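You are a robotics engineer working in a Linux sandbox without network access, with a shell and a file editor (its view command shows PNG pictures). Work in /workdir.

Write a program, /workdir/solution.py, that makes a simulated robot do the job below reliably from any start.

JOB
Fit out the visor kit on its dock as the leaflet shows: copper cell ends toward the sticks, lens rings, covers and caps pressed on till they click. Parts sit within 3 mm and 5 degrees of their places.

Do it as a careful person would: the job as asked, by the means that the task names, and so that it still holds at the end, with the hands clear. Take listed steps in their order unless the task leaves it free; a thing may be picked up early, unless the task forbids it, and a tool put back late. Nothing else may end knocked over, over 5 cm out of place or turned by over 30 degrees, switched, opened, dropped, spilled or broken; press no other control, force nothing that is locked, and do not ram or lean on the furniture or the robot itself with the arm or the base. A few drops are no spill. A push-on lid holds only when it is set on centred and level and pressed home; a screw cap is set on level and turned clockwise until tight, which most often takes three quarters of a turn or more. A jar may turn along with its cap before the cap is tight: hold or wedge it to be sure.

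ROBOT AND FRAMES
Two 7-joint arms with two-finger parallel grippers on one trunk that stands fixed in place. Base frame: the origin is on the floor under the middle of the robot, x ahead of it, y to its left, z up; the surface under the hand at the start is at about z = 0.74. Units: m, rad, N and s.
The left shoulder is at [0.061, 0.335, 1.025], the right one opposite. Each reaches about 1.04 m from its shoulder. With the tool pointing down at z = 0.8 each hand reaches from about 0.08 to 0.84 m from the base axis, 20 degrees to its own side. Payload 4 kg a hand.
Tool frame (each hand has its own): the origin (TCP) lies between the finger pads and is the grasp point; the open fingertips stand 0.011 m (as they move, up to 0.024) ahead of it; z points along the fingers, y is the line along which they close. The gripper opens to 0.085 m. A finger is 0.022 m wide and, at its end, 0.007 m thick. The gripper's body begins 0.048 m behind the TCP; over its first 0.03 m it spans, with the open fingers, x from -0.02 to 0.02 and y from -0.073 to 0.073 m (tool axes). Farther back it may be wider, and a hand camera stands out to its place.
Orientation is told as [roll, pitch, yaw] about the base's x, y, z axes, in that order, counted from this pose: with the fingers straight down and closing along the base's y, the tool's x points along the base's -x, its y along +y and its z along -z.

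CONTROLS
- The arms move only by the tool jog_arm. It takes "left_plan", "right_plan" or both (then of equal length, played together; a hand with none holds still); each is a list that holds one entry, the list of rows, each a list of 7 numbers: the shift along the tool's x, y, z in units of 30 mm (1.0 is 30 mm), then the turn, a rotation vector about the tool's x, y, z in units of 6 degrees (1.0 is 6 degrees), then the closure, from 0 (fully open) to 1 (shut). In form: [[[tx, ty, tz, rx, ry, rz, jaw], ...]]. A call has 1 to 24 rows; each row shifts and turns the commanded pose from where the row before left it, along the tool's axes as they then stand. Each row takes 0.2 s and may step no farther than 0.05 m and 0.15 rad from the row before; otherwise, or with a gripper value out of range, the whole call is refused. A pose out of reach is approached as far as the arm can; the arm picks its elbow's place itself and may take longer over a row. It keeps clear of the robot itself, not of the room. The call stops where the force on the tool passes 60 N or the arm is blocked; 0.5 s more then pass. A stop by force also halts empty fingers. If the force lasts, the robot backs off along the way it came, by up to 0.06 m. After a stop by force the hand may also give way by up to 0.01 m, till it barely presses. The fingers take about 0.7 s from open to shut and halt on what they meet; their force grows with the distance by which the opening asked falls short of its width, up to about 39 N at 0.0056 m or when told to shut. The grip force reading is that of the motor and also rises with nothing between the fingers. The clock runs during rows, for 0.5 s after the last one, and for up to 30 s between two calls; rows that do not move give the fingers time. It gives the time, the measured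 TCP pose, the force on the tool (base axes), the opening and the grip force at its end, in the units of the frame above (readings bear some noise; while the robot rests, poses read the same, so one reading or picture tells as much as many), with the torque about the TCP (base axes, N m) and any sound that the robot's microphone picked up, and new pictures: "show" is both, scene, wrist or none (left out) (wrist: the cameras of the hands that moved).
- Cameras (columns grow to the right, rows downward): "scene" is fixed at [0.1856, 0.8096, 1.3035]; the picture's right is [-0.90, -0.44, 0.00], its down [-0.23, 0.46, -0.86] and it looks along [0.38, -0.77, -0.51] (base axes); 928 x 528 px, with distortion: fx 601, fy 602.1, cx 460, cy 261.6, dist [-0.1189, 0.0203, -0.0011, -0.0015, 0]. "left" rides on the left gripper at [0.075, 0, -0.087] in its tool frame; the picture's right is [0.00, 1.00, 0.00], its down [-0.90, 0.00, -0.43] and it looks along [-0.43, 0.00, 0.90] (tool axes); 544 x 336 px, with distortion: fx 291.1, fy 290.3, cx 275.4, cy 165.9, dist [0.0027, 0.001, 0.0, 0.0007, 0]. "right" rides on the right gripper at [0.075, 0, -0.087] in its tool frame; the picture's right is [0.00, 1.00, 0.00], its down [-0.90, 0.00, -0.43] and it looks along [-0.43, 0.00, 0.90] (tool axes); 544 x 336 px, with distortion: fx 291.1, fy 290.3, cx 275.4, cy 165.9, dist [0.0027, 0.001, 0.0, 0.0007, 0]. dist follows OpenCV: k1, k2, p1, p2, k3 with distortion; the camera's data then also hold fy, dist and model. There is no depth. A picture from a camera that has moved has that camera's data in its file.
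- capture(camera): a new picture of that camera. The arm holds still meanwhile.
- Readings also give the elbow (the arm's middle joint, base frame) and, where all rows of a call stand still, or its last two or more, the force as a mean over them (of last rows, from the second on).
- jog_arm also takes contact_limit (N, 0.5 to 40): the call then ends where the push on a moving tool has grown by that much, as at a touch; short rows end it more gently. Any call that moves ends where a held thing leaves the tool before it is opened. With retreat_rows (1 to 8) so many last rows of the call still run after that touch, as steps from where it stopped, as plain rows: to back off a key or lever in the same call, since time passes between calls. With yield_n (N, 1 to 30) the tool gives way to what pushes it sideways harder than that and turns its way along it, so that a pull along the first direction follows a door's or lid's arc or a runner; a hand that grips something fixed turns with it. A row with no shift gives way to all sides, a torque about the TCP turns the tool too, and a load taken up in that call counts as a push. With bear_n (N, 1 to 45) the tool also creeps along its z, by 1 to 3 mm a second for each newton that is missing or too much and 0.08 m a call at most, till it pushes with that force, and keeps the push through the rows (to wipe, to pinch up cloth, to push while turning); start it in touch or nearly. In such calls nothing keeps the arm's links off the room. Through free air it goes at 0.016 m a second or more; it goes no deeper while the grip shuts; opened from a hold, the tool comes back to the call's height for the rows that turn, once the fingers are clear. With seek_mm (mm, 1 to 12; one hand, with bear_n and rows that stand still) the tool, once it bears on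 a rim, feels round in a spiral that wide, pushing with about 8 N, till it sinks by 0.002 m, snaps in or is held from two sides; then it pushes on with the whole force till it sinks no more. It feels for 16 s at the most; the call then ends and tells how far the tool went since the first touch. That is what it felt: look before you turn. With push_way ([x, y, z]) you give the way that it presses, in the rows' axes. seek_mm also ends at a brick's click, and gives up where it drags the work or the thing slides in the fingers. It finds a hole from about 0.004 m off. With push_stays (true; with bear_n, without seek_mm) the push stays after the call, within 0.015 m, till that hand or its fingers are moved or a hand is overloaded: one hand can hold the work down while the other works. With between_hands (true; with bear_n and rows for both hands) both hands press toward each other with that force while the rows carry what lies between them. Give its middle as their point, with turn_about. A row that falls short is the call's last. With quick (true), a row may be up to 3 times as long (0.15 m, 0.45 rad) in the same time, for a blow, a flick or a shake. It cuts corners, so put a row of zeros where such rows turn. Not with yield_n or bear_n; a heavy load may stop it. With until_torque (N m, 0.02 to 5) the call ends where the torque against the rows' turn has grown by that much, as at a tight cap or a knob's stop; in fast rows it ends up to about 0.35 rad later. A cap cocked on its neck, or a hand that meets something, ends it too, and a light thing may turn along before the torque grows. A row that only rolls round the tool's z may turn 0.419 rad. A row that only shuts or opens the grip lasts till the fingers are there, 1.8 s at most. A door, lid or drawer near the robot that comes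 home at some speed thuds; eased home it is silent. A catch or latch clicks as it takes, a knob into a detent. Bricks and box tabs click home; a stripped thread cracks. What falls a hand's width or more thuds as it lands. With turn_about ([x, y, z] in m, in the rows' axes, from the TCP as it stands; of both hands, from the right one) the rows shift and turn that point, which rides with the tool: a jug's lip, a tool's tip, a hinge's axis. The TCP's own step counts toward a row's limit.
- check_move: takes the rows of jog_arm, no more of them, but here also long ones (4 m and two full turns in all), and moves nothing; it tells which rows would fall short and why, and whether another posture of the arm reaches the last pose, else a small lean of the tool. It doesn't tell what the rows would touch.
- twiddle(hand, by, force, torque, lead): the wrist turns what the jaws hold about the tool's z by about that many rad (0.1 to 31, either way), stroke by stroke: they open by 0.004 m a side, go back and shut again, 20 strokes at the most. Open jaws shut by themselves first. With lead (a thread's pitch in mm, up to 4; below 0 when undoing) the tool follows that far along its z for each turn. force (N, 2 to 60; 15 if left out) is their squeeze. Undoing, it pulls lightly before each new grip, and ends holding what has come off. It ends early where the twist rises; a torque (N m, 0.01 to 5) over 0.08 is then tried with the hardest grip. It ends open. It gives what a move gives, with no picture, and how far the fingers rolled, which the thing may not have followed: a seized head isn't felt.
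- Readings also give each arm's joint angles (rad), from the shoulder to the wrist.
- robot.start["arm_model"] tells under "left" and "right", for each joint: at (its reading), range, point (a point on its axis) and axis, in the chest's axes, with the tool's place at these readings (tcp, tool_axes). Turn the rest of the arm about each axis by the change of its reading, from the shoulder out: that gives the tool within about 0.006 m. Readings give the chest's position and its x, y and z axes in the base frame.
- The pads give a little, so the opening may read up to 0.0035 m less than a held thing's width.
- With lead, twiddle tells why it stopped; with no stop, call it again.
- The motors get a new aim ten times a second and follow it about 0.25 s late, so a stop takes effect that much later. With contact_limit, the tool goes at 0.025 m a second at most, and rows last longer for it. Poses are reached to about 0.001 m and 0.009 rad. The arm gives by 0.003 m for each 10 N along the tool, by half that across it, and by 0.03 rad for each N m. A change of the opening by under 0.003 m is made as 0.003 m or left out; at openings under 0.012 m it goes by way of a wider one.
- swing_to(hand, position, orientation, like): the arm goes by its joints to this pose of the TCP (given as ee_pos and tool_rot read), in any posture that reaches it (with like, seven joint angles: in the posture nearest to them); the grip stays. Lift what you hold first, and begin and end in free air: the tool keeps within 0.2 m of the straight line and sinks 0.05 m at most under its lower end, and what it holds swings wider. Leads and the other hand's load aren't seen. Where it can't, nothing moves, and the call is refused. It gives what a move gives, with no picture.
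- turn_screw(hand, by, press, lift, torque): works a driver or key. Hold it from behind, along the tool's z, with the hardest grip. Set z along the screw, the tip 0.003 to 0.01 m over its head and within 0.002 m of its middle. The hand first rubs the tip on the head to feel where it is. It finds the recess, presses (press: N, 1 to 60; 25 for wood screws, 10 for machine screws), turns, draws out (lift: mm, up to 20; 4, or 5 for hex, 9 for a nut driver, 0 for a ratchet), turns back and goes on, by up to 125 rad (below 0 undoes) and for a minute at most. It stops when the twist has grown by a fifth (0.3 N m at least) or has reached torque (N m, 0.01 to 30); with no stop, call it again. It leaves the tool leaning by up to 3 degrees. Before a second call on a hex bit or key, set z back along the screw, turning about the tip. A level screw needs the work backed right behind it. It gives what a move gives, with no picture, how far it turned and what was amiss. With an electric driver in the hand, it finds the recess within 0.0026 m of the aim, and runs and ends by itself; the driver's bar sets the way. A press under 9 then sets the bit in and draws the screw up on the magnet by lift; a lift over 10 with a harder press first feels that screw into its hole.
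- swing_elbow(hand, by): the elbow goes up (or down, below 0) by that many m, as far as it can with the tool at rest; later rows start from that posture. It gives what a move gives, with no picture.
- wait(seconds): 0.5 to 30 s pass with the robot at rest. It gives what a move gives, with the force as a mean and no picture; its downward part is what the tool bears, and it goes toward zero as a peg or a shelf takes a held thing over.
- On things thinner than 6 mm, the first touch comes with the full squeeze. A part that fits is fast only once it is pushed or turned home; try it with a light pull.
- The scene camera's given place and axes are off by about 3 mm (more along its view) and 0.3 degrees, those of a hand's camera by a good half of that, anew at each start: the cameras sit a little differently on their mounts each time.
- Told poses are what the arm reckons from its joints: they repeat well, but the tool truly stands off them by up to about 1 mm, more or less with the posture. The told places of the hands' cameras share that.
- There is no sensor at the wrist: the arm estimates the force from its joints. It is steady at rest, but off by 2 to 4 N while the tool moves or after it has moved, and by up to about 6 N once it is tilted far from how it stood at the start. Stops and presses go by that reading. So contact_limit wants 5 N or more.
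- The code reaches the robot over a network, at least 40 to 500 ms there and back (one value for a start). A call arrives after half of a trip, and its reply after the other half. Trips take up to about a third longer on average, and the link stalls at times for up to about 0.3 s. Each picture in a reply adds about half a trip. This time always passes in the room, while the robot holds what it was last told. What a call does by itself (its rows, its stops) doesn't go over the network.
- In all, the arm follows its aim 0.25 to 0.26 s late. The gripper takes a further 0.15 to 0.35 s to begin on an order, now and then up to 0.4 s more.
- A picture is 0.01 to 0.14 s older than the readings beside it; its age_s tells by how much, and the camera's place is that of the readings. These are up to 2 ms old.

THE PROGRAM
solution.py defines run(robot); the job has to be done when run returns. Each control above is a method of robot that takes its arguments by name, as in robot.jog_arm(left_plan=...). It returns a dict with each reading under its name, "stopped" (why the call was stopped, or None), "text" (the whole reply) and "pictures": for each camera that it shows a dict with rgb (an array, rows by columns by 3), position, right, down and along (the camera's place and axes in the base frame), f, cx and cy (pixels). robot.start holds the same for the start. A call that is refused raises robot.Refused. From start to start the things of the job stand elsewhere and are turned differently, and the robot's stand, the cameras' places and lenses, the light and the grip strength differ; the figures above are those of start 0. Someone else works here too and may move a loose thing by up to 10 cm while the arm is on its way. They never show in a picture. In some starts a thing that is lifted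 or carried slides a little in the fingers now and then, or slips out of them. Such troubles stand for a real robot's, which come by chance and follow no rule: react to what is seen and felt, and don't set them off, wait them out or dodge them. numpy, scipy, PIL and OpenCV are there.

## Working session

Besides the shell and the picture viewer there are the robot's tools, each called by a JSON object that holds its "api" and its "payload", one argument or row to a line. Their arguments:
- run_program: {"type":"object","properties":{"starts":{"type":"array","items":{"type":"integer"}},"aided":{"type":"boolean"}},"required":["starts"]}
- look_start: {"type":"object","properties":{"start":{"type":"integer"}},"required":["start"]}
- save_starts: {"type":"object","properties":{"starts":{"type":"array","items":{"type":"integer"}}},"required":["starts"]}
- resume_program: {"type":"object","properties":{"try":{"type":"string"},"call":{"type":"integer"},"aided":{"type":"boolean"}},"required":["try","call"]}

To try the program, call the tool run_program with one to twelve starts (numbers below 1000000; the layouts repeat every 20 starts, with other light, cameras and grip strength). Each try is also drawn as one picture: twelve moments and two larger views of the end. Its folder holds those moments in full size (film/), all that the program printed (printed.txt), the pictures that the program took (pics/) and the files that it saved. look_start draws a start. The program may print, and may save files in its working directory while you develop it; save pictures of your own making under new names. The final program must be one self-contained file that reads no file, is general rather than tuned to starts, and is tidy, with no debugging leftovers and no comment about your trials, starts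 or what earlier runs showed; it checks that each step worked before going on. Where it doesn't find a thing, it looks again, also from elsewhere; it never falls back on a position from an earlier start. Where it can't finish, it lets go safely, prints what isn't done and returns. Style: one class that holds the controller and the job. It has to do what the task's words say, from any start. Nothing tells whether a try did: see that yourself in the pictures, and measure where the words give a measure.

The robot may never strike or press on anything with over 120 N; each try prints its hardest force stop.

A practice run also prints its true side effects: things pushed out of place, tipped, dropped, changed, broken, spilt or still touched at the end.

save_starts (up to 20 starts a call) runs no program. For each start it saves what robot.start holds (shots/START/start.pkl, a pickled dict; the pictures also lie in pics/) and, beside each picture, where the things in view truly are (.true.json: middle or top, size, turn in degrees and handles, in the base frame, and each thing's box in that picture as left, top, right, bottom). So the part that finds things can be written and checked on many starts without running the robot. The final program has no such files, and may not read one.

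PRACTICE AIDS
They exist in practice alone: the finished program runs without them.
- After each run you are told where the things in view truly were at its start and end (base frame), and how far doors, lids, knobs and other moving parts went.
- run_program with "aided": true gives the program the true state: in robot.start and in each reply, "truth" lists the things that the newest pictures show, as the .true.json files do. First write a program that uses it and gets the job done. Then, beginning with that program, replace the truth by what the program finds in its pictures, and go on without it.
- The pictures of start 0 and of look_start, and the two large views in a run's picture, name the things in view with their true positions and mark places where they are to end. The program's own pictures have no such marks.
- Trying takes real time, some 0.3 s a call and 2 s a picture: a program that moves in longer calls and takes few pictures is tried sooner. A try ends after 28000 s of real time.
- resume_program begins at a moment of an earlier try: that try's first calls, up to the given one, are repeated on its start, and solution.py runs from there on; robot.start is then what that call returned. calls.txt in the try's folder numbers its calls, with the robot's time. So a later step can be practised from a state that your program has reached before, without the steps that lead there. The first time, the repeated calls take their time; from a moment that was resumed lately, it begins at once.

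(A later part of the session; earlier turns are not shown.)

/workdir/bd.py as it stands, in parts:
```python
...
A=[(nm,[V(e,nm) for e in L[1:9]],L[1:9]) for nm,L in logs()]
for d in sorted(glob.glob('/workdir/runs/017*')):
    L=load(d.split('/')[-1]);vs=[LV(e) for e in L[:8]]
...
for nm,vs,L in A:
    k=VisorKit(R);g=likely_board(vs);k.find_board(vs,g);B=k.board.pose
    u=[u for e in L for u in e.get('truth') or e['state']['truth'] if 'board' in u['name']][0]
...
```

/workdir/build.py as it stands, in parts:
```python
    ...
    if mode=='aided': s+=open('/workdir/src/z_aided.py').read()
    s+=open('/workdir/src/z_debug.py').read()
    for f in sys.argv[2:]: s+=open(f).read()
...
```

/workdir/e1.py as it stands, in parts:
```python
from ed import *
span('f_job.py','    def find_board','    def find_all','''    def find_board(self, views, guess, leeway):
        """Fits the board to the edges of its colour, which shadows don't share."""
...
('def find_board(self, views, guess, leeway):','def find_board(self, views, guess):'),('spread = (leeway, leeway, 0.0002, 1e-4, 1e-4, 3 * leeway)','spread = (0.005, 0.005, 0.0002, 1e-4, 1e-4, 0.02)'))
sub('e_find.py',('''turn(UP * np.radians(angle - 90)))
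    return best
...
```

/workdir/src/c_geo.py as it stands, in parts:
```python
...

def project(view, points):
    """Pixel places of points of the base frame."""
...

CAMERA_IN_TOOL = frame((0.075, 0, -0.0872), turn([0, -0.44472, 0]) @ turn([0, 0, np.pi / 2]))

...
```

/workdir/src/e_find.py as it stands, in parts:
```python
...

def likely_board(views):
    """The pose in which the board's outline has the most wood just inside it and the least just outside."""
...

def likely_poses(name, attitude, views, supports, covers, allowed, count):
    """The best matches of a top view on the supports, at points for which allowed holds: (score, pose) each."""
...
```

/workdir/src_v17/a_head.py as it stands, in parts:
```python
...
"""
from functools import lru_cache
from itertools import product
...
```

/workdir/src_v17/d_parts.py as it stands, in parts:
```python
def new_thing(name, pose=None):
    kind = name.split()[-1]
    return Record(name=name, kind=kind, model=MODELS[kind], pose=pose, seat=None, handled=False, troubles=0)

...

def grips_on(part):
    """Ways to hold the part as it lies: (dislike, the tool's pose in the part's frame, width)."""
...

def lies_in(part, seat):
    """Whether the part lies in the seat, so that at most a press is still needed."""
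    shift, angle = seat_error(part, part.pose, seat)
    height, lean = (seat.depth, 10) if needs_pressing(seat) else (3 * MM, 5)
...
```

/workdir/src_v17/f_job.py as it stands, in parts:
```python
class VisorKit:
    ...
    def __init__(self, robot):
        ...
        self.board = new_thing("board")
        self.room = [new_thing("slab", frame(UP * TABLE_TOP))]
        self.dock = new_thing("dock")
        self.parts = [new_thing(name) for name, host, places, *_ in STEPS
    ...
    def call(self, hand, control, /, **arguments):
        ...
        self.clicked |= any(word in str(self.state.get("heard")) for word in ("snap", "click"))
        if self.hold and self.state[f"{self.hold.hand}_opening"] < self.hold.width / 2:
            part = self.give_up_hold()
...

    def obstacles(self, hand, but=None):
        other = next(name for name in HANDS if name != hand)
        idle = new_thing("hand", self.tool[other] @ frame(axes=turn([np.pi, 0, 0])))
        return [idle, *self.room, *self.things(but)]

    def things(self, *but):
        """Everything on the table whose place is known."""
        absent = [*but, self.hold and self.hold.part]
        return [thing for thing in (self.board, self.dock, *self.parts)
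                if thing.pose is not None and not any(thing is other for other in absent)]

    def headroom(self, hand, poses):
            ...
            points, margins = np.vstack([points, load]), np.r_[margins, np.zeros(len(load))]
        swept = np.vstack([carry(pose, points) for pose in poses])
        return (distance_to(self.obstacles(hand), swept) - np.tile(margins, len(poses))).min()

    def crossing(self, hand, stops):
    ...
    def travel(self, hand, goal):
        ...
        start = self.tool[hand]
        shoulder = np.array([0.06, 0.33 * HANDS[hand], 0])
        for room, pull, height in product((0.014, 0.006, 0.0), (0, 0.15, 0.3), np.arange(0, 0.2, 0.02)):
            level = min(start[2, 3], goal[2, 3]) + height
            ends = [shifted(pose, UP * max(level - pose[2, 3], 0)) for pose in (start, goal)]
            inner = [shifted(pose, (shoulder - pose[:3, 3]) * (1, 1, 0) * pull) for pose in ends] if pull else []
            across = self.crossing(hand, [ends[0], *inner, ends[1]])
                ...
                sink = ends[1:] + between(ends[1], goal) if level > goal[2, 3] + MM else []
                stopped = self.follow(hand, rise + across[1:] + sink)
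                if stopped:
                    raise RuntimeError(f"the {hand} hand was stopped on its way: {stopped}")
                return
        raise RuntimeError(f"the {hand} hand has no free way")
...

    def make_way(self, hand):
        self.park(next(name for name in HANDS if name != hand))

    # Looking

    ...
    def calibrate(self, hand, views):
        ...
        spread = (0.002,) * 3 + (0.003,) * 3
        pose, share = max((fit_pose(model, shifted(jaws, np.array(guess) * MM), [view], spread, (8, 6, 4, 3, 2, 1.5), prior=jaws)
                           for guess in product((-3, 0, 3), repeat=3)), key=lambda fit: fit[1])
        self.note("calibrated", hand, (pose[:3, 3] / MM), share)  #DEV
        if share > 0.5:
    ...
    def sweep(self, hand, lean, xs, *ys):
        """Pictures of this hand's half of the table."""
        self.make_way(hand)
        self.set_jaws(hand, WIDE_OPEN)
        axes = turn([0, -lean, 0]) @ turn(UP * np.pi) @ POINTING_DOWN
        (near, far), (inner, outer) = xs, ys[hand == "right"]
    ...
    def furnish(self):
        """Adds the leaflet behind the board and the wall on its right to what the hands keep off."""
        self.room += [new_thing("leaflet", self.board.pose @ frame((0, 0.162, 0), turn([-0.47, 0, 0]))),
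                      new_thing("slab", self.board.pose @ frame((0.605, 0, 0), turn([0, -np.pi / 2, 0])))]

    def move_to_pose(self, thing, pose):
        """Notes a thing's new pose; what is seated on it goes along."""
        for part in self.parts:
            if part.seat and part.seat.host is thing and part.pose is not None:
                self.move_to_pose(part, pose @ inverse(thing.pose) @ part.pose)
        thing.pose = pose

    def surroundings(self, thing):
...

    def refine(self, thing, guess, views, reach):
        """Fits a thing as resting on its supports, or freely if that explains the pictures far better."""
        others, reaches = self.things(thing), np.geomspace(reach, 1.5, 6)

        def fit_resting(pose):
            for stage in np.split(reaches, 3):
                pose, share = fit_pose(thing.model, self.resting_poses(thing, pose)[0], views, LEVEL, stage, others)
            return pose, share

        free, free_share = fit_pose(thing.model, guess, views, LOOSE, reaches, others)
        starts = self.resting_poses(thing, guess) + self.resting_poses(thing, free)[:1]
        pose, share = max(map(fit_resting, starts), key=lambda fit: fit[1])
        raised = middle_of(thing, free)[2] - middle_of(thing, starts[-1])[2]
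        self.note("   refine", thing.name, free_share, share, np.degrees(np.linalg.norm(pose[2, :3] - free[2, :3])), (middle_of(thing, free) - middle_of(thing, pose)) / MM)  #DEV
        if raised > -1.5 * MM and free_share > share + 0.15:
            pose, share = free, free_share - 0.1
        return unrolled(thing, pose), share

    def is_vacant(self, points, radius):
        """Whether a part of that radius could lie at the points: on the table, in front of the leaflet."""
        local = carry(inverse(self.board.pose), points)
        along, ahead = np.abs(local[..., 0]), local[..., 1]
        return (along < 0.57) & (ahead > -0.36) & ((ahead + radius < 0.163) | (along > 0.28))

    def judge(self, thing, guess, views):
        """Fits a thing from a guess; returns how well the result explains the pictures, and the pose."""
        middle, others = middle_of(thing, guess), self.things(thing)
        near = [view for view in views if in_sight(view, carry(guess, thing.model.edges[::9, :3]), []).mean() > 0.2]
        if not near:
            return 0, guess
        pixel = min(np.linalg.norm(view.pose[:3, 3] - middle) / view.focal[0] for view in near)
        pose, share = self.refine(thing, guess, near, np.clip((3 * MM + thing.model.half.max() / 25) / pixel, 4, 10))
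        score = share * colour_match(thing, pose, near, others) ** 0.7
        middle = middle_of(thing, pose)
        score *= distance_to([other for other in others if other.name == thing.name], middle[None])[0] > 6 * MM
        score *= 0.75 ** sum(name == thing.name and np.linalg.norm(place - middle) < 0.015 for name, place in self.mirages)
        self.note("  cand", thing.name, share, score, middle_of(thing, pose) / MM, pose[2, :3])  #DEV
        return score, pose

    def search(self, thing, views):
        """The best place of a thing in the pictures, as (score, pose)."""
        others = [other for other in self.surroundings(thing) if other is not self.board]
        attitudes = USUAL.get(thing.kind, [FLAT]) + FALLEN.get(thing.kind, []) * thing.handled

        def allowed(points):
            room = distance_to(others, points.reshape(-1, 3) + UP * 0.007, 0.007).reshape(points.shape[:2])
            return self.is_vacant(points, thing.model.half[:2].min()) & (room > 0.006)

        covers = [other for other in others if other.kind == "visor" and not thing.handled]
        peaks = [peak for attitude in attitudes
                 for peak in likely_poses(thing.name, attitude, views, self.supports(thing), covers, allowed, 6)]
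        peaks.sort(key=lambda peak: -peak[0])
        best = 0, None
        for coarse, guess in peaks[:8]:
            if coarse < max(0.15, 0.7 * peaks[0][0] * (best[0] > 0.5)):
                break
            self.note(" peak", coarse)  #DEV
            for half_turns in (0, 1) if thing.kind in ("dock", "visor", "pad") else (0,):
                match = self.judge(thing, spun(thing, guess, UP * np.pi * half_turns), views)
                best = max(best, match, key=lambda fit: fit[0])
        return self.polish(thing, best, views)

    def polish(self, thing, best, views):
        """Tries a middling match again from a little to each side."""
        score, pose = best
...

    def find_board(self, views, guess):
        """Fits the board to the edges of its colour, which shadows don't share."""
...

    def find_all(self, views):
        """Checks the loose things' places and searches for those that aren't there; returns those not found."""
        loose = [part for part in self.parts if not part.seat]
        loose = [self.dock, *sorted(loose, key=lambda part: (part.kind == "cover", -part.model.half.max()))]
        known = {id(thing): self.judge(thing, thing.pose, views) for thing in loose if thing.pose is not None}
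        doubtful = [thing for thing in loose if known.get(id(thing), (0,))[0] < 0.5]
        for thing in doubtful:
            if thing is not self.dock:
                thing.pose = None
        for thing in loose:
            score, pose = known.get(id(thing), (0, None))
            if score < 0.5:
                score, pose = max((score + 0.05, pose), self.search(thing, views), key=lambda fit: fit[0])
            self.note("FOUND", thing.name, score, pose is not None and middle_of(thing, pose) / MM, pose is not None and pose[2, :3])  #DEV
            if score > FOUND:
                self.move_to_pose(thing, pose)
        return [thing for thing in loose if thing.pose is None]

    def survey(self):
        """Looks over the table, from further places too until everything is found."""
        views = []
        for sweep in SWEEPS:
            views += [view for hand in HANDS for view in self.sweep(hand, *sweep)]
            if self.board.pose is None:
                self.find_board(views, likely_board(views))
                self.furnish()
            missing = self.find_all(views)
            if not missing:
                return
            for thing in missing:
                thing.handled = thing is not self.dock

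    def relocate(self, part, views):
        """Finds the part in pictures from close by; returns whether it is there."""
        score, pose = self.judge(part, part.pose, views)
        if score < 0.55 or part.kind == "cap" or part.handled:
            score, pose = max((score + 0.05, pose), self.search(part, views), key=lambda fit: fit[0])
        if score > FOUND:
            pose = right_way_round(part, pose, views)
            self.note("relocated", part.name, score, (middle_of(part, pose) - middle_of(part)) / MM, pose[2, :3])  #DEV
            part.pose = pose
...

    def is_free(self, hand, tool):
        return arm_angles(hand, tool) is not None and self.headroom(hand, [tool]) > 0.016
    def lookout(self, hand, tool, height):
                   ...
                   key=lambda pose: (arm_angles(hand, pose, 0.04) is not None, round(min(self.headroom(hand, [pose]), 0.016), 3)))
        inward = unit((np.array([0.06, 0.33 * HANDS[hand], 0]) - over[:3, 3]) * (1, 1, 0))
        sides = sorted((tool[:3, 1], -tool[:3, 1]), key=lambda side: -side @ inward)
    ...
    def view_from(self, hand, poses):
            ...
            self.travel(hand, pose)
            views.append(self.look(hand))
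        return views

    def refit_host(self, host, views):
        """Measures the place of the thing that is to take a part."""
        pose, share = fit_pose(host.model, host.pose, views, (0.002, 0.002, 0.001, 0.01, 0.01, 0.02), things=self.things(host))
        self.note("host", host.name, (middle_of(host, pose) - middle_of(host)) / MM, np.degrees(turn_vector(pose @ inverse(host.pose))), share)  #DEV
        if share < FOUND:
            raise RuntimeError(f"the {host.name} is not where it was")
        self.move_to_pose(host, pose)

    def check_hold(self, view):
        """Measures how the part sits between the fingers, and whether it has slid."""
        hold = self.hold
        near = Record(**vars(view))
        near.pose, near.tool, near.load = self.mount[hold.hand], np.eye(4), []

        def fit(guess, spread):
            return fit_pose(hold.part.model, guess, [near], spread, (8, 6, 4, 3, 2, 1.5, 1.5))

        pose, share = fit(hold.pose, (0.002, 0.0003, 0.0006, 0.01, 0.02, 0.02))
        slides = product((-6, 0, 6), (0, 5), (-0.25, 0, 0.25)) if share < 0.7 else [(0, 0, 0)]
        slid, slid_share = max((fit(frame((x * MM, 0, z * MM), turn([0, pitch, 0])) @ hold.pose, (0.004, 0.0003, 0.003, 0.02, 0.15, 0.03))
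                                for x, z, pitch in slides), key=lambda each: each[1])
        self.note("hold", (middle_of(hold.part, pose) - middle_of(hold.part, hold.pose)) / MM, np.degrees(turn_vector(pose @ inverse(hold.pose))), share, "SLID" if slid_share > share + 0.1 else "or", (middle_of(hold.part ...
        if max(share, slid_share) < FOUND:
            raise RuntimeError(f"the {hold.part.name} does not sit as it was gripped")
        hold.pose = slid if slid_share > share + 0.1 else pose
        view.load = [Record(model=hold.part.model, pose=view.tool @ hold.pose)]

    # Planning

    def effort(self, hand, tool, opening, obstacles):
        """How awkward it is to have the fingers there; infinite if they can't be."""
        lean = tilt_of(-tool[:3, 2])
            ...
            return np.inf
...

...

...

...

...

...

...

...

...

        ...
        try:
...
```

```bash
cd /workdir && cat > /tmp/p2.py <<'EOF'
import sys;sys.path.insert(0,'/workdir')
from ed import *
span('e_find.py','def likely_board(views):','def likely_poses(','''def likely_boards(views):
    """Poses in which the board's outline has much wood just inside it and little just outside."""
    step = 4 * MM
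    grid, size = table_grid(step), 2 * MODELS["board"].half[:2] / step
    wood = evidence(views, grid + UP * 9 * MM, ["wood"])[4] ** 2
    peaks = []
    for angle in np.arange(-12, 12, 0.6):
        kernel = np.zeros((231, 231), np.float32)
        for grow, value in ((6, -1), (0, 1), (-8, 0.1)):
            corners = cv2.boxPoints(((115, 115), tuple(size - 1 + grow), -angle))
            cv2.fillConvexPoly(kernel, np.rint(corners * 16).astype(int), value, shift=4)
        contrast = cv2.filter2D(wood, -1, kernel, borderType=cv2.BORDER_CONSTANT)
        place = grid.reshape(-1, 3)[contrast.argmax()]
        peaks.append((contrast.max(), frame(place, turn(UP * np.radians(angle - 90)))))
    return [pose for _, pose in sorted(peaks, key=lambda peak: -peak[0])[:10]]


''')
span('f_job.py','    def find_board(self, views, guess):','    def find_all(','''    def find_board(self, views):
        """Fits the board to the edges of its colour, which shadows don't share."""
        hues = [Record(**{**vars(view), "image": 100 + 200 * view.shades[..., :2]}) for view in views]
        spread, others = (0.005, 0.005, 0.0002, 1e-4, 1e-4, 0.02), self.things(self.board)
        self.board.pose, share = best_fit(fit_pose(self.board.model, guess, hues, spread, things=others)
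                                          for guess in likely_boards(views))
        self.note("FOUND", "board", share, self.board.pose[:3, 3] / MM)  #DEV

''')
sub('c_geo.py',('''CAMERA_IN_TOOL = frame(''','''def best_fit(fits):
    """The one of several pairs of pose and score that scores highest."""
    return max(fits, key=lambda fit: fit[1])


CAMERA_IN_TOOL = frame('''))
EOF
python3 /tmp/p2.py; sed -i 's/g=likely_board(vs);k.find_board(vs,g)/g=likely_boards(vs)[0];k.find_board(vs)/' bd.py; time OMP_NUM_THREADS=1 python3 bd.py
```

```text
start16 [ 0. -2.] [-0. -1.] -0.1 0.47 | _start5 [-3.  1.] [-1. -0.] 0.5 0.42 | _start0 [0. 2.] [-1.  1.] 0.0 0.48 | _start1 [ 1. -1.] [-0. -0.] -0.5 0.55 | start10 [ 0. -2.] [ 1. -0.] -0.2 0.55 | start12 [0. 2.] [ 1. -0.] 0.1 0.5 | start15 [0. 0.] [0. 1.] -0.1 0.61 | start18 [ 0. -2.] [0. 0.] -0.1 0.48 | start19 [ 2. -2.] [ 0. -2.] 0.1 0.56 | _start2 [0. 1.] [-1.  2.] 0.2 0.46 | _start3 [-4.  0.] [ 0. -0.] -0.3 0.4 | _start4 [1. 2.] [1. 2.] -0.2 0.45 | _start6 [ 0. -2.] [ 0. -1.] -0.1 0.57 | _start8 [-1.  0.] [0. 0.] -0.6 0.59 | start23 [0. 0.] [-1.  1.] -0.1 0.54 | start25 [1. 1.] [ 0. -1.] 0.4 0.6 | start28 [-1.  0.] [-1.  1.] -0.5 0.67 | start30 [4. 2.] [1. 1.] -0.0 0.52 | start32 [0. 2.] [-0.  1.] -0.1 0.57 | start34 [ 0. -2.] [-0.  0.] 0.1 0.46 | start36 [-4.  2.] [ 1. -1.] -0.2 0.61 | start38 [ 0. -2.] [ 0. -0.] 0.1 0.5 | 
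real	0m27.014s
user	0m25.691s
sys	0m1.312s
```

```bash
cd /workdir && python3 - <<'EOF'
import glob,re,collections
S=collections.defaultdict(list)
for d in sorted(glob.glob('runs/017*')):
    part=None;cur=[]
    for l in open(d+'/notes.txt'):
        w=l.split()
        if w[1]=='plan': part=w[3] if w[2] in('blue','red') else w[2]
        m=re.match(r'\d+ +(touch|press1|seek|press22|press32|ftouch|fpress\d+) \[ *\S+ +\S+ +(\S+?) *\]',l)
        if m: cur.append(m[1].replace('press','p').replace('touch','t')+'=%.0f'%float(m[2])+('*' if 'snap' in l else ''))
        if w[1] in('seated','TROUBLE') and cur: S[part].append(' '.join(cur));cur=[]
for k,v in S.items(): print(k,':',' | '.join(v)[:900])
EOF
```

```text
visor : t=-0 p1=-1 | t=-1 p1=-1 | t=1 p1=1 | t=0 p1=0 | t=0 p1=0 | t=1 p1=1 | t=3 p1=-0 | t=-0 p1=-0
ring : t=7 p1=1* | t=2 p1=2 p22=1 p32=1 ft=1 fp15=1 fp25=1 fp35=-0* | t=8 p1=7 seek=0* | t=1 p1=1 p22=-0* | t=2 p1=2 p22=1 p32=-3 ft=1 fp15=0 fp25=-1* | t=2 p1=2 p22=2 p32=-6* | t=2 p1=1 p22=1 p32=-4 ft=1 fp15=0 fp25=-1* | t=1 p1=1 p22=1 p32=-3* | t=2 p1=1 p22=1 p32=-6 ft=1 fp15=0 fp25=0 fp35=-1* | t=2 p1=2 p22=0* | t=2 p1=1 p22=0 p32=-5* | t=2 p1=2 p22=2 p32=-5* | t=2 p1=2 p22=1 p32=-1* | t=2 p1=1 p22=1 p32=-3* | t=1 p1=1 p22=0* | t=1 p1=1 p22=1 p32=1 ft=1 fp15=1 fp25=-0*
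pad : t=0 p1=0 | t=0 p1=-0 | t=1 p1=1 | t=1 p1=1 | t=1 p1=1 | t=1 p1=1 | t=0 p1=0 | t=0 p1=0
wand : t=0 p1=0 | t=-1 p1=-1 | t=-0 p1=-0 | t=-0 p1=-0 | t=-0 p1=-0 | t=-0 p1=-0 | t=0 p1=0 | t=0 p1=-0 | t=-3 p1=-4 | t=-1 p1=-3 | t=1 p1=1 | t=-0 p1=-1 | t=0 p1=0 | t=0 p1=0 | t=-0 p1=-0 | t=-0 p1=-0
cell : t=9 p1=9 ft=4 fp15=-1 fp25=-1 fp35=-1 fp45=-1 | t=8 p1=7 ft=6 fp15=3 fp25=-1 fp35=-1 fp45=-1 | t=8 p1=8 ft=6 fp15=0 fp25=-0 fp35=-1 fp45=-1 | t=9 p1=9 ft=3 fp15=-2 fp25=-2 fp35=-2 fp45=-2 | t=8 p1=7 ft=6 fp15=2 fp25=-1 fp35=-1 fp45=-1 | t=8 p1=8 ft=7 fp15=0 fp25=-1 fp35=-1 fp45=-1 | t=7 p1=7 ft=3 fp15=-2 fp25=-2 fp35=-2 fp45=-2 | t=9 p1=9 ft=4 fp15=-0 fp25=-0 fp35=-0 fp45=-0 | t=8 p1=8 ft=1 fp15=-4 fp25=-4 fp35=-5 fp45=-5 | t=15 p1=14 seek=12 t=15 p1=14 seek=11 | t=10 p1=10 ft=1 fp15=-1 fp25=-1 fp35=-1 fp45=-1 | t=8 p1=7 ft=6 fp15=-2 fp25=-2 fp35=-2 fp45=-2 | t=10 p1=9 ft=1 fp15=-2 fp25=-2 fp35=-2 fp45=-2 | t=9 p1=9 ft=2 fp15=-0 fp25=-0 fp35=-1 fp45=-1 | t=9 p1=9 ft=8 fp15=4 fp25=-0 fp35=-0 fp45=-1 | t=10 p1=10 ft=5 fp15=-1 fp25=-1 fp35=-1 fp45=-1 | t=10 p1=10 ft=3 fp15=-1 fp25=-1 fp35=-1 fp45=-1
cover : t=2 p1=1 p22=1 p32=0* | t=6 p1=5 seek=5 t=5 p1=5 seek=3 p22=3 p32=-0 ft=2 fp15=2 fp25=2 fp35=-2* | t=1 p1=1 p22=0 p32=-1* | t=1 p1=-0* | t=2 p1=2 p22=2 p32=0* | t=0 p1=-0 p22=-1* | t=1 p1=1 p22=-0* | t=1 p1=1 p22=-0* | t=-2 p1=-2 p22=-4* | t=1 p1=1 p22=1 p32=-0* | t=1 p1=1 p22=1 p32=-1* | t=0 p1=-0 p22=-0 p32=-2* | ft=-0 fp15=-2 fp25=-2 fp35=-2 fp45=-2 | t=2 p1=2 p22=1* | t=2 p1=2 p22=1* | t=4 p1=3 p22=1* | t=2 p1=2 p22=1 p32=0*
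cap : t=6 p1=-0 p22=-1* | t=8 p1=2 p22=0 p32=-2* | t=7 p1=7 seek=5 t=7 p1=7 seek=5 ft=1 fp15=1 fp25=-1* | t=8 p1=2 p22=0 p32=-2* | t=3 p1=2 p22=1 p32=-1* | t=5 p1=5 seek=-2 p22=-4* | t=4 p1=4 seek=-3 p22=-4* | t=-1 p1=-1 p22=-1 p32=-3* | t=7 p1=7 seek=-0 p22=-2* | t=-0 p1=-1 p22=-3 p32=-4* | t=9 p1=3 p22=-0* | t=6 p1=1 p22=-0* | t=7 p1=7 seek=-2* | t=5 p1=3 p22=1*
pack : t=0 p1=0 | t=1 p1=0 | t=0 p1=-0 | t=-0 p1=-0 | t=0 p1=0 | t=0 p1=0 | t=0 p1=0
```

```bash
cd /workdir && cat > /tmp/p3.py <<'EOF'
import sys;sys.path.insert(0,'/workdir')
from ed import *
F='f_job.py'
sub('d_parts.py',('pose=pose, seat=None, handled=False, troubles=0)','pose=pose, seat=None, local=None, handled=False, troubles=0)'),
('''def grips_on(part):''','''def levelled(part, pose, floor):
    """The pose turned till the part stands level, and set on a floor of that height."""
    up = resting_frame(part, pose)[:3, 2]
    pose = spun(part, pose, unit(np.cross(up, UP)) * tilt_of(up))
    return shifted(pose, UP * (floor - resting_frame(part, pose)[2, 3]))


def grips_on(part):'''))
sub(F,
('''        self.room = [new_thing("slab", frame(UP * TABLE_TOP))]
''','''        self.room = [new_thing("slab", frame(UP * TABLE_TOP)),
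                     new_thing("slab", frame(SHOULDERS["right"] - (0, 0.14, 0), turn([-np.pi / 2, 0, 0])))]
'''),
('''        if self.hold and self.state[f"{self.hold.hand}_opening"] < self.hold.width / 2:''',
 '''        if self.hold and self.state[f"{self.hold.hand}_opening"] < self.hold.width - 0.007:'''),
('''    def obstacles(self, hand, but=None):
        other = next(name for name in HANDS if name != hand)
        idle = new_thing("hand", self.tool[other] @ frame(axes=turn([np.pi, 0, 0])))
        return [idle, *self.room, *self.things(but)]

    def things(self, *but):
        """Everything on the table whose place is known."""
        absent = [*but, self.hold and self.hold.part]
        return [thing for thing in (self.board, self.dock, *self.parts)
                if thing.pose is not None and not any(thing is other for other in absent)]
''','''    def things(self, but=None):
        """Everything on the table whose place is known."""
        return [thing for thing in (self.board, self.dock, *self.parts) if thing.pose is not None and thing is not but]
'''),
('''        swept = np.vstack([carry(pose, points) for pose in poses])
        return (distance_to(self.obstacles(hand), swept) - np.tile(margins, len(poses))).min()
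''','''        idle = new_thing("hand", self.tool[OTHER_HAND[hand]] @ frame(axes=turn([np.pi, 0, 0])))
        swept = np.vstack([carry(pose, points) for pose in poses])
        return (distance_to([idle, *self.room, *self.things()], swept) - np.tile(margins, len(poses))).min()

    def elbow_room(self, hand):
        """Lifts the elbow if it has wandered sideways; returns how far it then is from the walls."""
        sideways = unit(np.cross(UP, wrist_of(self.tool[hand]) - SHOULDERS[hand]))
        for _ in range(2):
            if abs((self.state[f"{hand}_elbow"] - SHOULDERS[hand]) @ sideways) > 0.06:
                self.call(hand, self.robot.swing_elbow, hand=hand, by=0.3)
        return distance_to(self.room, np.array([self.state[f"{hand}_elbow"]]), 0.3)[0] - ELBOW_RADIUS

    def cross(self, hand, poses):
        """Follows a long way, in stretches too short for the elbow to wander into a wall."""
        while poses:
            count = max(int(self.elbow_room(hand) / 0.016), 1)
            stopped = self.follow(hand, poses[:count])
            if stopped:
                raise RuntimeError(f"the {hand} hand was stopped on its way: {stopped}")
            poses = poses[count:]
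'''),
('''        shoulder = np.array([0.06, 0.33 * HANDS[hand], 0])
        for room''','''        for room'''),
('(shoulder - pose[:3, 3]) * (1, 1, 0) * pull','(SHOULDERS[hand] - pose[:3, 3]) * (1, 1, 0) * pull'),
('''                stopped = self.follow(hand, rise + across[1:] + sink)
                if stopped:
                    raise RuntimeError(f"the {hand} hand was stopped on its way: {stopped}")
''','''                self.cross(hand, rise + across[1:] + sink)
'''),
('''    def make_way(self, hand):
        self.park(next(name for name in HANDS if name != hand))

''',''),
('''        self.make_way(hand)
        self.set_jaws(hand, WIDE_OPEN)
        axes =''','''        self.park(OTHER_HAND[hand])
        self.set_jaws(hand, WIDE_OPEN)
        axes ='''),
('''        pose, share = max((fit_pose(model, shifted(jaws, np.array(guess) * MM), [view], spread, (8, 6, 4, 3, 2, 1.5), prior=jaws)
                           for guess in product((-3, 0, 3), repeat=3)), key=lambda fit: fit[1])
''','''        pose, share = best_fit(fit_pose(model, shifted(jaws, shift), [view], spread, (8, 6, 4, 3, 2, 1.5), prior=jaws)
                               for shift in product((-3 * MM, 0, 3 * MM), repeat=3))
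'''),
('''        """Adds the leaflet behind the board and the wall on its right to what the hands keep off."""
        self.room += [new_thing("leaflet", self.board.pose @ frame((0, 0.162, 0), turn([-0.47, 0, 0]))),
                      new_thing("slab", self.board.pose @ frame((0.605, 0, 0), turn([0, -np.pi / 2, 0])))]
''','''        """Places the leaflet behind the board and the wall on its right, for the arms to keep off."""
        self.room[1:] = [new_thing("leaflet", self.board.pose @ frame((0, 0.162, 0), turn([-0.47, 0, 0]))),
                         new_thing("slab", self.board.pose @ frame((0.605, 0, 0), turn([0, -np.pi / 2, 0])))]
'''),
('''        """Notes a thing's new pose; what is seated on it goes along."""
        for part in self.parts:
            if part.seat and part.seat.host is thing and part.pose is not None:
                self.move_to_pose(part, pose @ inverse(thing.pose) @ part.pose)
        thing.pose = pose
''','''        """Notes a thing's new pose, or None if it isn't on the table; what is seated on it goes along."""
        thing.pose = pose
        for part in self.parts:
            if part.seat and part.seat.host is thing:
                self.move_to_pose(part, None if pose is None else pose @ part.local)
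'''))
span(F,'    def refine(self','    def is_vacant(','''    def refine(self, thing, guess, views, reach):
        """Fits a thing as resting on its supports, or freely if that explains the pictures far better."""
        others, reaches = self.surroundings(thing), np.geomspace(reach, 1.5, 6)

        def fit_resting(pose):
            for stage in np.split(reaches, 3):
                pose, share = fit_pose(thing.model, self.resting_poses(thing, pose)[0], views, LEVEL, stage, others)
            return pose, share

        free, free_share = fit_pose(thing.model, guess, views, LOOSE, reaches, others)
        starts = self.resting_poses(thing, guess) + self.resting_poses(thing, free)[:1]
        fits = [fit_resting(start) for start in starts]
        floors = floor_height([self.board], carry(free, thing.model.edges[:, :3]))
        if 0.7 < np.mean(floors == floors.min()) < 1:
            fits.append(fit_pose(thing.model, levelled(thing, free, floors.min()), views, LEVEL, reaches, others))
        pose, share = best_fit(fits)
        raised = middle_of(thing, free)[2] - middle_of(thing, starts[-1])[2]
        self.note("   refine", thing.name, free_share, [round(f[1], 2) for f in fits], np.degrees(np.linalg.norm(pose[2, :3] - free[2, :3])), (middle_of(thing, free) - middle_of(thing, pose)) / MM)  #DEV
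        if raised > -1.5 * MM and free_share > share + 0.15:
            pose, share = free, free_share - 0.1
        return unrolled(thing, pose), share

''')
span(F,'    def judge(self','    def find_board(','''    def judge(self, thing, guess, views):
        """Fits a thing from a guess; returns the pose, and how well that explains the pictures."""
        middle, others = middle_of(thing, guess), self.things(thing)
        near = [view for view in views if in_sight(view, carry(guess, thing.model.edges[::9, :3]), []).mean() > 0.2]
        if not near:
            return guess, 0
        pixel = min(np.linalg.norm(view.pose[:3, 3] - middle) / view.focal[0] for view in near)
        reach = np.clip((3 * MM + thing.model.half.max() / 25) / pixel, 4, 10)
        pose, share = self.refine(thing, guess, near, reach)
        score = share * colour_match(thing, pose, near, others) ** 0.7
        middle = middle_of(thing, pose)
        score *= distance_to([other for other in others if other.name == thing.name], middle[None])[0] > 6 * MM
        score *= 0.75 ** sum(name == thing.name and np.linalg.norm(at - middle) < 0.015 for name, at in self.mirages)
        self.note("  cand", thing.name, share, score, middle_of(thing, pose) / MM, pose[2, :3])  #DEV
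        return pose, score

    def search(self, thing, views):
        """The best pose of a thing in the pictures, and its score."""
        others = [other for other in self.surroundings(thing) if other is not self.board]
        attitudes = USUAL.get(thing.kind, [FLAT]) + FALLEN.get(thing.kind, []) * thing.handled

        def allowed(points):
            room = distance_to(others, points.reshape(-1, 3) + UP * 0.007, 0.007).reshape(points.shape[:2])
            return self.is_vacant(points, thing.model.half[:2].min()) & (room > 0.006)

        covers = [other for other in others if other.kind == "visor" and not thing.handled]
        peaks = [peak for attitude in attitudes
                 for peak in likely_poses(thing.name, attitude, views, self.supports(thing), covers, allowed, 6)]
        peaks.sort(key=lambda peak: -peak[0])
        best = None, 0
        for coarse, guess in peaks[:8]:
            if coarse < max(0.15, 0.7 * peaks[0][0] * (best[1] > 0.5)):
                break
            self.note(" peak", coarse)  #DEV
            for angle in (0, np.pi) if thing.kind in ("dock", "visor", "pad") else (0,):
                best = best_fit([best, self.judge(thing, spun(thing, guess, UP * angle), views)])
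        return self.polish(thing, *best, views)

    def polish(self, thing, pose, score, views):
        """Tries a middling match again from a little to each side."""
        if not 0.15 < score < SURE:
            return pose, score
        steps = resting_frame(thing, pose)[:3, :2].T * max(thing.model.half.max() / 15, 3 * MM)
        best = best_fit([(pose, score)] + [self.judge(thing, shifted(pose, step), views) for step in (*steps, *-steps)])
        return self.polish(thing, *best, views) if best[1] > score + 0.05 else best

''')
span(F,'    def find_all(self','    def is_free(','''    def find_all(self, views):
        """Checks the loose things' places and searches for those that aren't there; returns those not found."""
        loose = [part for part in self.parts if not part.seat]
        loose = [self.dock, *sorted(loose, key=lambda part: (part.kind == "cover", -part.model.half.max()))]
        known = [(None, 0) if thing.pose is None else self.judge(thing, thing.pose, views) for thing in loose]
        for thing, (_, score) in zip(loose[1:], known[1:]):
            if score < 0.5:
                self.move_to_pose(thing, None)
        for thing, (pose, score) in zip(loose, known):
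            if score < 0.5:
                pose, score = best_fit([(pose, score + 0.05), self.search(thing, views)])
            self.note("FOUND", thing.name, score, pose is not None and middle_of(thing, pose) / MM, pose is not None and pose[2, :3])  #DEV
            if score > FOUND:
                self.move_to_pose(thing, pose)
        return [thing for thing in loose if thing.pose is None]

    def find_strays(self, views):
        """Takes a part that merely lies in its seat for loose again if it shows clearly somewhere else."""
        for part in self.parts:
            if part.seat and part.pose is not None and not needs_pressing(part.seat):
                here = self.score_in_place(part, views)
                pose, score = self.search(part, views) if here < FOUND else (None, 0)
                self.note("FOUND in seat", part.name, here, score)  #DEV
                if score > max(here + 0.2, 0.4) and not lies_in(part, pose, part.seat):
                    part.seat.done, part.seat = False, None
                    self.move_to_pose(part, pose)

    def score_in_place(self, thing, views):
        """How well the pictures bear out that a thing is where it was."""
        others = self.things(thing)
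        pose, share = fit_pose(thing.model, thing.pose, views, SEATED, (4, 3, 2, 1.5), others)
        return share * colour_match(thing, pose, views, others) ** 0.5

    def survey(self):
        """Looks over the table, from further places too until everything is found."""
        views = []
        for sweep in SWEEPS:
            views += [view for hand in HANDS for view in self.sweep(hand, *sweep)]
            is_first = self.board.pose is None
            self.find_board(views)
            if is_first:
                self.furnish()
            missing = self.find_all(views)
            if not missing:
                break
            for thing in missing:
                thing.handled = thing is not self.dock
        self.find_strays(views)

    def relocate(self, part, views):
        """Finds the part in pictures from close by; returns whether it is there."""
        pose, score = self.judge(part, part.pose, views)
        if score < SURE or part.kind == "cap" or part.handled:
            pose, score = best_fit([(pose, score + 0.05), self.search(part, views)])
        self.note("relocated", part.name, score, (middle_of(part, pose) - middle_of(part)) / MM, pose[2, :3])  #DEV
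        if score > FOUND:
            self.move_to_pose(part, right_way_round(part, pose, views))
        return score > FOUND

''')
sub(F,('unit((np.array([0.06, 0.33 * HANDS[hand], 0]) - over[:3, 3]) * (1, 1, 0))','unit((SHOULDERS[hand] - over[:3, 3]) * (1, 1, 0))'))
span(F,'    def refit_host(self','    # Planning','''    def refit_host(self, host, views):
        """Measures the place of the thing that is to take a part; if it has shifted, so has the dock."""
        def fit(shift):
            guess = shifted(host.pose, (*shift, 0))
            return fit_pose(host.model, guess, views, SEATED, things=self.things(host))

        pose, share = fit((0, 0))
        if share < SURE:
            pose, share = best_fit(map(fit, product(np.arange(-10, 11, 5) * MM, repeat=2)))
        shift = middle_of(host, pose) - middle_of(host)
        self.note("host", host.name, shift / MM, np.degrees(turn_vector(pose @ inverse(host.pose))), share)  #DEV
        if share < FOUND:
            raise RuntimeError(f"the {host.name} is not where it was")
        if np.linalg.norm(shift) > 3 * MM:
            self.move_to_pose(self.dock, shifted(self.dock.pose, shift * (1, 1, 0)))
        self.move_to_pose(host, pose)
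        if host.seat:
            host.local = inverse(host.seat.host.pose) @ pose

    def check_hold(self, views):
        """Measures how the part sits between the fingers, and whether it has slid."""
        hold = self.hold
        near = [Record(**{**vars(view), "pose": self.mount[hold.hand], "tool": np.eye(4), "load": []}) for view in views]

        def fit(x, z, pitch, spread):
            guess = frame((x * MM, 0, z * MM), turn([0, pitch, 0])) @ hold.pose
            return fit_pose(hold.part.model, guess, near, spread, (8, 6, 4, 3, 2, 1.5, 1.5))

        pose, share = fit(0, 0, 0, GRIPPED)
        slides = product((-6, 0, 6), (-7, 0, 6), (-0.3, 0, 0.3)) if share < 0.7 else [(0, 0, 0)]
        slid, slid_share = best_fit(fit(*slide, SLID) for slide in slides)
        self.note("hold", (middle_of(hold.part, pose) - middle_of(hold.part, hold.pose)) / MM, np.degrees(turn_vector(pose @ inverse(hold.pose))), share, "SLID" if slid_share > share + 0.1 else "or", (middle_of(hold.part, slid) - middle_of(hold.part, hold.pose)) / MM, np.degrees(turn_vector(slid @ inverse(hold.pose))), slid_share)  #DEV
        if max(share, slid_share) < FOUND:
            raise RuntimeError(f"the {hold.part.name} does not sit as it was gripped")
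        hold.pose = slid if slid_share > share + 0.1 else pose
        for view in views:
            view.load = [Record(model=hold.part.model, pose=view.tool @ hold.pose)]

''')
sub(F,
('''4 * max(-HANDS[hand] * tool[1, 3] - 0.15, 0)
''','''4 * max(-HANDS[hand] * tool[1, 3] - 0.15, 0)
        strain += 30 * (0.11 - distance_to(self.room, wrist_of(tool)[None], 0.11)[0])
'''),
('''            idle = next(name for name in HANDS if name != hand)
            parked = new_thing("hand", self.rest_pose(idle) @ frame((0, 0, 0.2), turn([np.pi, 0, 0])))
            around = [parked, *self.room, *self.things(part)]''','''            parked = new_thing("hand", self.rest_pose(OTHER_HAND[hand]) @ frame((0, 0, 0.2), turn([np.pi, 0, 0])))
            around = [parked, *self.room, *self.surroundings(part)]'''),
('''                if pick == np.inf:
                    continue
''','''                pick = max(pick, effort(hand, tool, width - 0.002, around)) if pick < np.inf else pick
                if pick == np.inf:
                    continue
'''),
('distance_to(self.things(part), around).min() > 0.006','distance_to(self.surroundings(part), around).min() > 0.006'),
('''        self.make_way(hand)
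        self.travel(hand, self.lookout(hand, tool, 0.03)[-1])''','''        self.park(OTHER_HAND[hand])
        self.travel(hand, self.lookout(hand, tool, 0.03)[-1])'''))
span(F,'    def approach(self','    def height_over(','''    def approach(self, part, seats):
        """Plans a move, and looks at the part from over its grip until plan and sight agree."""
        plan, misses, doubts = self.next_move(part, seats), 0, 0
        for _ in range(7):
            if plan is None:
                break
            hand, aimed = plan.hand, part.pose @ plan.grip
            self.note("plan", part.name, hand, plan.cost, plan.gap, bool(plan.seat), np.degrees(tilt_of(-aimed[:3, 2])), np.degrees(tilt_of(-(plan.goal @ plan.grip)[:3, 2])))  #DEV
            self.park(OTHER_HAND[hand])
            if self.jaws[hand] < WIDE_OPEN:
                self.set_jaws(hand, WIDE_OPEN)
            views = self.view_from(hand, self.lookout(hand, aimed, 0.05 + part.model.half.max() / 2))
            if not self.relocate(part, views):
                misses += 1
                if misses < 2:
                    continue
                self.mirages.append((part.name, middle_of(part)))
                raise RuntimeError(f"the {part.name} is not where it was")
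            plan = self.next_move(part, seats)
            if plan and plan.hand == hand and is_near(aimed, part.pose @ plan.grip):
                if self.hover(part, plan) or doubts:
                    return plan
                doubts += 1
        raise RuntimeError(f"no grip on the {part.name}")

    def hover(self, part, plan):
        """Takes the fingers to just over the grip; returns whether the part still lies there."""
        tool = part.pose @ plan.grip
        self.set_jaws(plan.hand, plan.width + plan.gap)
        self.line(plan.hand, shifted(tool, way_out(tool) * 0.04))
        score = self.score_in_place(part, [self.look(plan.hand)])
        self.note("hover", part.name, score)  #DEV
        return score > FOUND

    def pick_up(self, part, plan):
        hand, tool = plan.hand, part.pose @ plan.grip
        up = way_out(tool)
        self.line(hand, tool, stride=0.005, contact_limit=8)
        if self.height_over(hand, tool, up) > 2.5 * MM:
            self.report(hand, tool, "met")  #DEV
            raise RuntimeError(f"the fingers met something at the {part.name}")
        self.set_jaws(hand, plan.width - 0.011 if plan.width > 0.025 else 0)
        opening = self.state[f"{hand}_opening"]
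        self.note("gripped", opening, self.state[f"{hand}_grasp_force"], self.state[f"{hand}_contact_force"], (self.tool[hand][:3, 3] - tool[:3, 3]) / MM)  #DEV
        part.handled |= opening > self.jaws[hand] + 2 * MM
        if not -0.004 < opening - plan.width < 0.002:
            self.set_jaws(hand, max(opening, plan.width) + plan.gap)
            raise RuntimeError(f"the fingers missed the {part.name}")
        self.hold = Record(hand=hand, part=part, pose=inverse(plan.grip), width=plan.width, origin=part.pose)
        self.move_to_pose(part, None)
        self.clicked = self.pressed = False
        self.line(hand, shifted(self.tool[hand], up * 0.025), stride=0.01)

''')
sub('c_geo.py',('''def project(view''','''def way_out(tool):
    """The upward direction in which fingers leave a part without brushing it."""
    return unit(UP - tool[:3, 1] * tool[2, 1])


def is_near(pose, other):
    change = inverse(pose) @ other
    return np.linalg.norm(change[:3, 3]) < 0.03 and np.linalg.norm(turn_vector(change)) < 0.6


def project(view'''))
sub('d_parts.py',('''def lies_in(part, seat):
    """Whether the part lies in the seat, so that at most a press is still needed."""
    shift, angle = seat_error(part, part.pose, seat)''','''def lies_in(part, pose, seat):
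    """Whether a part at that pose lies in the seat, so that at most a press is still needed."""
    shift, angle = seat_error(part, pose, seat)'''))
sub(F,
('''        hold.part.pose = unrolled(hold.part, self.tool[hold.hand] @ hold.pose)
''','''        self.move_to_pose(hold.part, unrolled(hold.part, self.tool[hold.hand] @ hold.pose))
'''),
('''        part.pose = self.resting_poses(part, part.pose)[0]
''','''        self.move_to_pose(part, self.resting_poses(part, part.pose)[0])
'''),
('''        for view in views:
            self.check_hold(view)
        for gap in (0.008, 0.004):
            self.refit_host''','''        for gap in (0.008, 0.004):
            self.check_hold(views)
            self.refit_host'''),
('''                views.append(self.look(hand))
                self.check_hold(views[-1])
''','''                views.append(self.look(hand))
'''))
span(F,'    def push_in(self','    def press(self','''    def finger_stop(self, seat, tool):
        """How far over the tool pose the fingers come down on the host."""
        points, up = carry(tool, hand_points(round(self.hold.width, 3))[0]), seat.host.pose[:3, 2]
        lifts = np.arange(0, 0.02, MM)
        return next((lift for lift in lifts if distance_to([seat.host], points + up * lift).min() > 0), lifts[-1])

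    def push_in(self, seat, tool):
        """Lowers the held part into its seat and pushes; returns whether it went in as far as the fingers let it."""
        hand, up = self.hold.hand, seat.host.pose[:3, 2]
        stop = self.finger_stop(seat, tool)

        def is_in():
            return self.clicked or self.height_over(hand, tool, up) < max(stop + 2.5 * MM, 3.5 * MM)

        self.line(hand, shifted(tool, -up * 0.002), stride=0.002, contact_limit=8)
        self.report(hand, tool, f"touch(stop{stop / MM:.0f})")  #DEV
        self.bear(hand, up, 12 if seat.clicks else 8)
        self.report(hand, tool, "press1")  #DEV
        if not is_in() and seat.name != "cell":
            self.bear(hand, up, 10, seek_mm=4)
            self.report(hand, tool, "seek")  #DEV
        went_in = is_in()
        for force in (22, 32) if seat.clicks and went_in and stop < 2 * MM else ():
            if not self.clicked:
                self.bear(hand, up, force)
                self.report(hand, tool, f"press{force}")  #DEV
        self.ease_off(hand, up)
        self.report(hand, tool, "eased")  #DEV
        return went_in or self.clicked

    def insert(self, plan):
        """Brings the held part into its seat, trying afresh if it catches, and lets go of it."""
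        seat, part, up = plan.seat, self.hold.part, plan.seat.host.pose[:3, 2]
        local = inverse(seat.host.pose) @ plan.goal
        if not self.push_in(seat, self.line_up(seat, local)):
            self.rise(plan.hand, up, 0.02)
            tool = self.line_up(seat, local)
            if not self.push_in(seat, tool) and self.height_over(plan.hand, tool, up) > seat.depth - MM:
                raise RuntimeError(f"the {part.name} does not go into its place")
        self.let_go(up)
        self.move_to_pose(part, seat.host.pose @ local)

''')
span(F,'    def secure(self','    def withdraw(','''    def secure(self, part, seat):
        """Presses a part that lies in its seat home if it needs that; its click or a look tells that it sits."""
        part.seat, part.local = seat, inverse(seat.host.pose) @ part.pose
        try:
            is_home = self.clicked or not needs_pressing(seat) or self.press(part)
            pose, in_place = (None, True) if seat.clicks and is_home else self.inspect(part)
            seat.done = is_home and in_place
        finally:
            part.seat = seat if seat.done else None
        self.clicked = False
        if not seat.done:
            self.move_to_pose(part, pose)
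            raise RuntimeError(f"the {part.name} does not sit right")

    def recover(self):
        """Puts back what is held, draws the hands clear and looks everything over afresh."""
        for hand in HANDS:
            if self.tool[hand][2, 3] < TABLE_TOP + 0.13:
                self.rise(hand)
        if self.hold:
            self.set_down(self.hold.origin)
        self.survey()

    # The job

    def next_step(self):
        """The open seats of the leaflet's first unfinished step, and the part to go on with."""
        seats = [seat for seat in self.seats if not seat.done]
        parts = [part for part in self.parts if seats and part.name == seats[0].name and not part.seat]
        part = min(parts, key=lambda part: part.troubles // 3, default=None)
        return part, [seat for seat in seats if seat.name == part.name]

    def advance(self, part, seats):
        """Takes a part one move nearer to sitting in one of the seats."""
        if part.pose is None or self.dock.pose is None:
            raise RuntimeError(f"the {part.name if part.pose is None else 'dock'} is nowhere to be seen")
        for seat in seats:
            if lies_in(part, part.pose, seat) and (self.clicked or not self.pressed or not seat.clicks):
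                self.secure(part, seat)
                return
        plan = self.approach(part, seats)
        self.pick_up(part, plan)
        if plan.seat:
            self.insert(plan)
            self.secure(part, plan.seat)
        else:
            self.set_down(plan.goal)

    def work(self):
        """Goes through the leaflet, looking everything over at the start, after any trouble and at the end."""
        attempts, must_look = Counter(), True
        while must_look or self.next_step()[0]:
            part, seats = self.next_step()
            attempts[part and part.name] += 1
            if max(attempts.values()) > ATTEMPTS:
                return
            try:
                if must_look:
                    self.recover()
                    part, seats = self.next_step()
                if part:
                    self.advance(part, seats)
                must_look = part is not None and not self.next_step()[0]
            except (RuntimeError, ValueError, self.robot.Refused) as trouble:
                print(f"Trying again: {trouble}.")
                self.note("TROUBLE", trouble)  #DEV
                must_look = True
                if part:
                    part.troubles += 1

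''')
sub(F,('''            self.survey()
            for name, *_ in STEPS:
                if not self.fit(name):
                    break
''','''            self.work()
'''))
sub('a_head.py',('from functools','from collections import Counter\nfrom functools'))
sub('z_debug.py',('''    if abs(j[2])>.3: self.note('ELBOW',hand,j)
''',''),("o[h+'_opening']) for h","o[h+'_opening'],o[h+'_elbow'][1]) for h"),("print('real',round(time.time()-t0),'cpu',round(time.process_time()))","print('real',round(time.time()-t0),'cpu',round(time.process_time()),'wall',k.room[-1].pose[1,3].round(3),'elbow',k.robot.low)"),
("s.n=0;","s.n=0;s.low=0;"),("s.n+=1;s.last=o\n","s.n+=1;s.last=o\n            if s.n>2 and 'right_elbow' in o: s.low=min(s.low,o['right_elbow'][1])\n"))
EOF
python3 /tmp/p3.py; python3 build.py debug; grep -n "make_way\|self.things(.*,.*)" src/f_job.py
```

```text
1620 lines
79:        return (distance_to([idle, *self.room, *self.things()], swept) - np.tile(margins, len(poses))).min()
542:            options.append((cost + self.effort(hand, shifted(tool, UP * 4 * MM), opening, self.room + self.things(part)), hand, tool))
```

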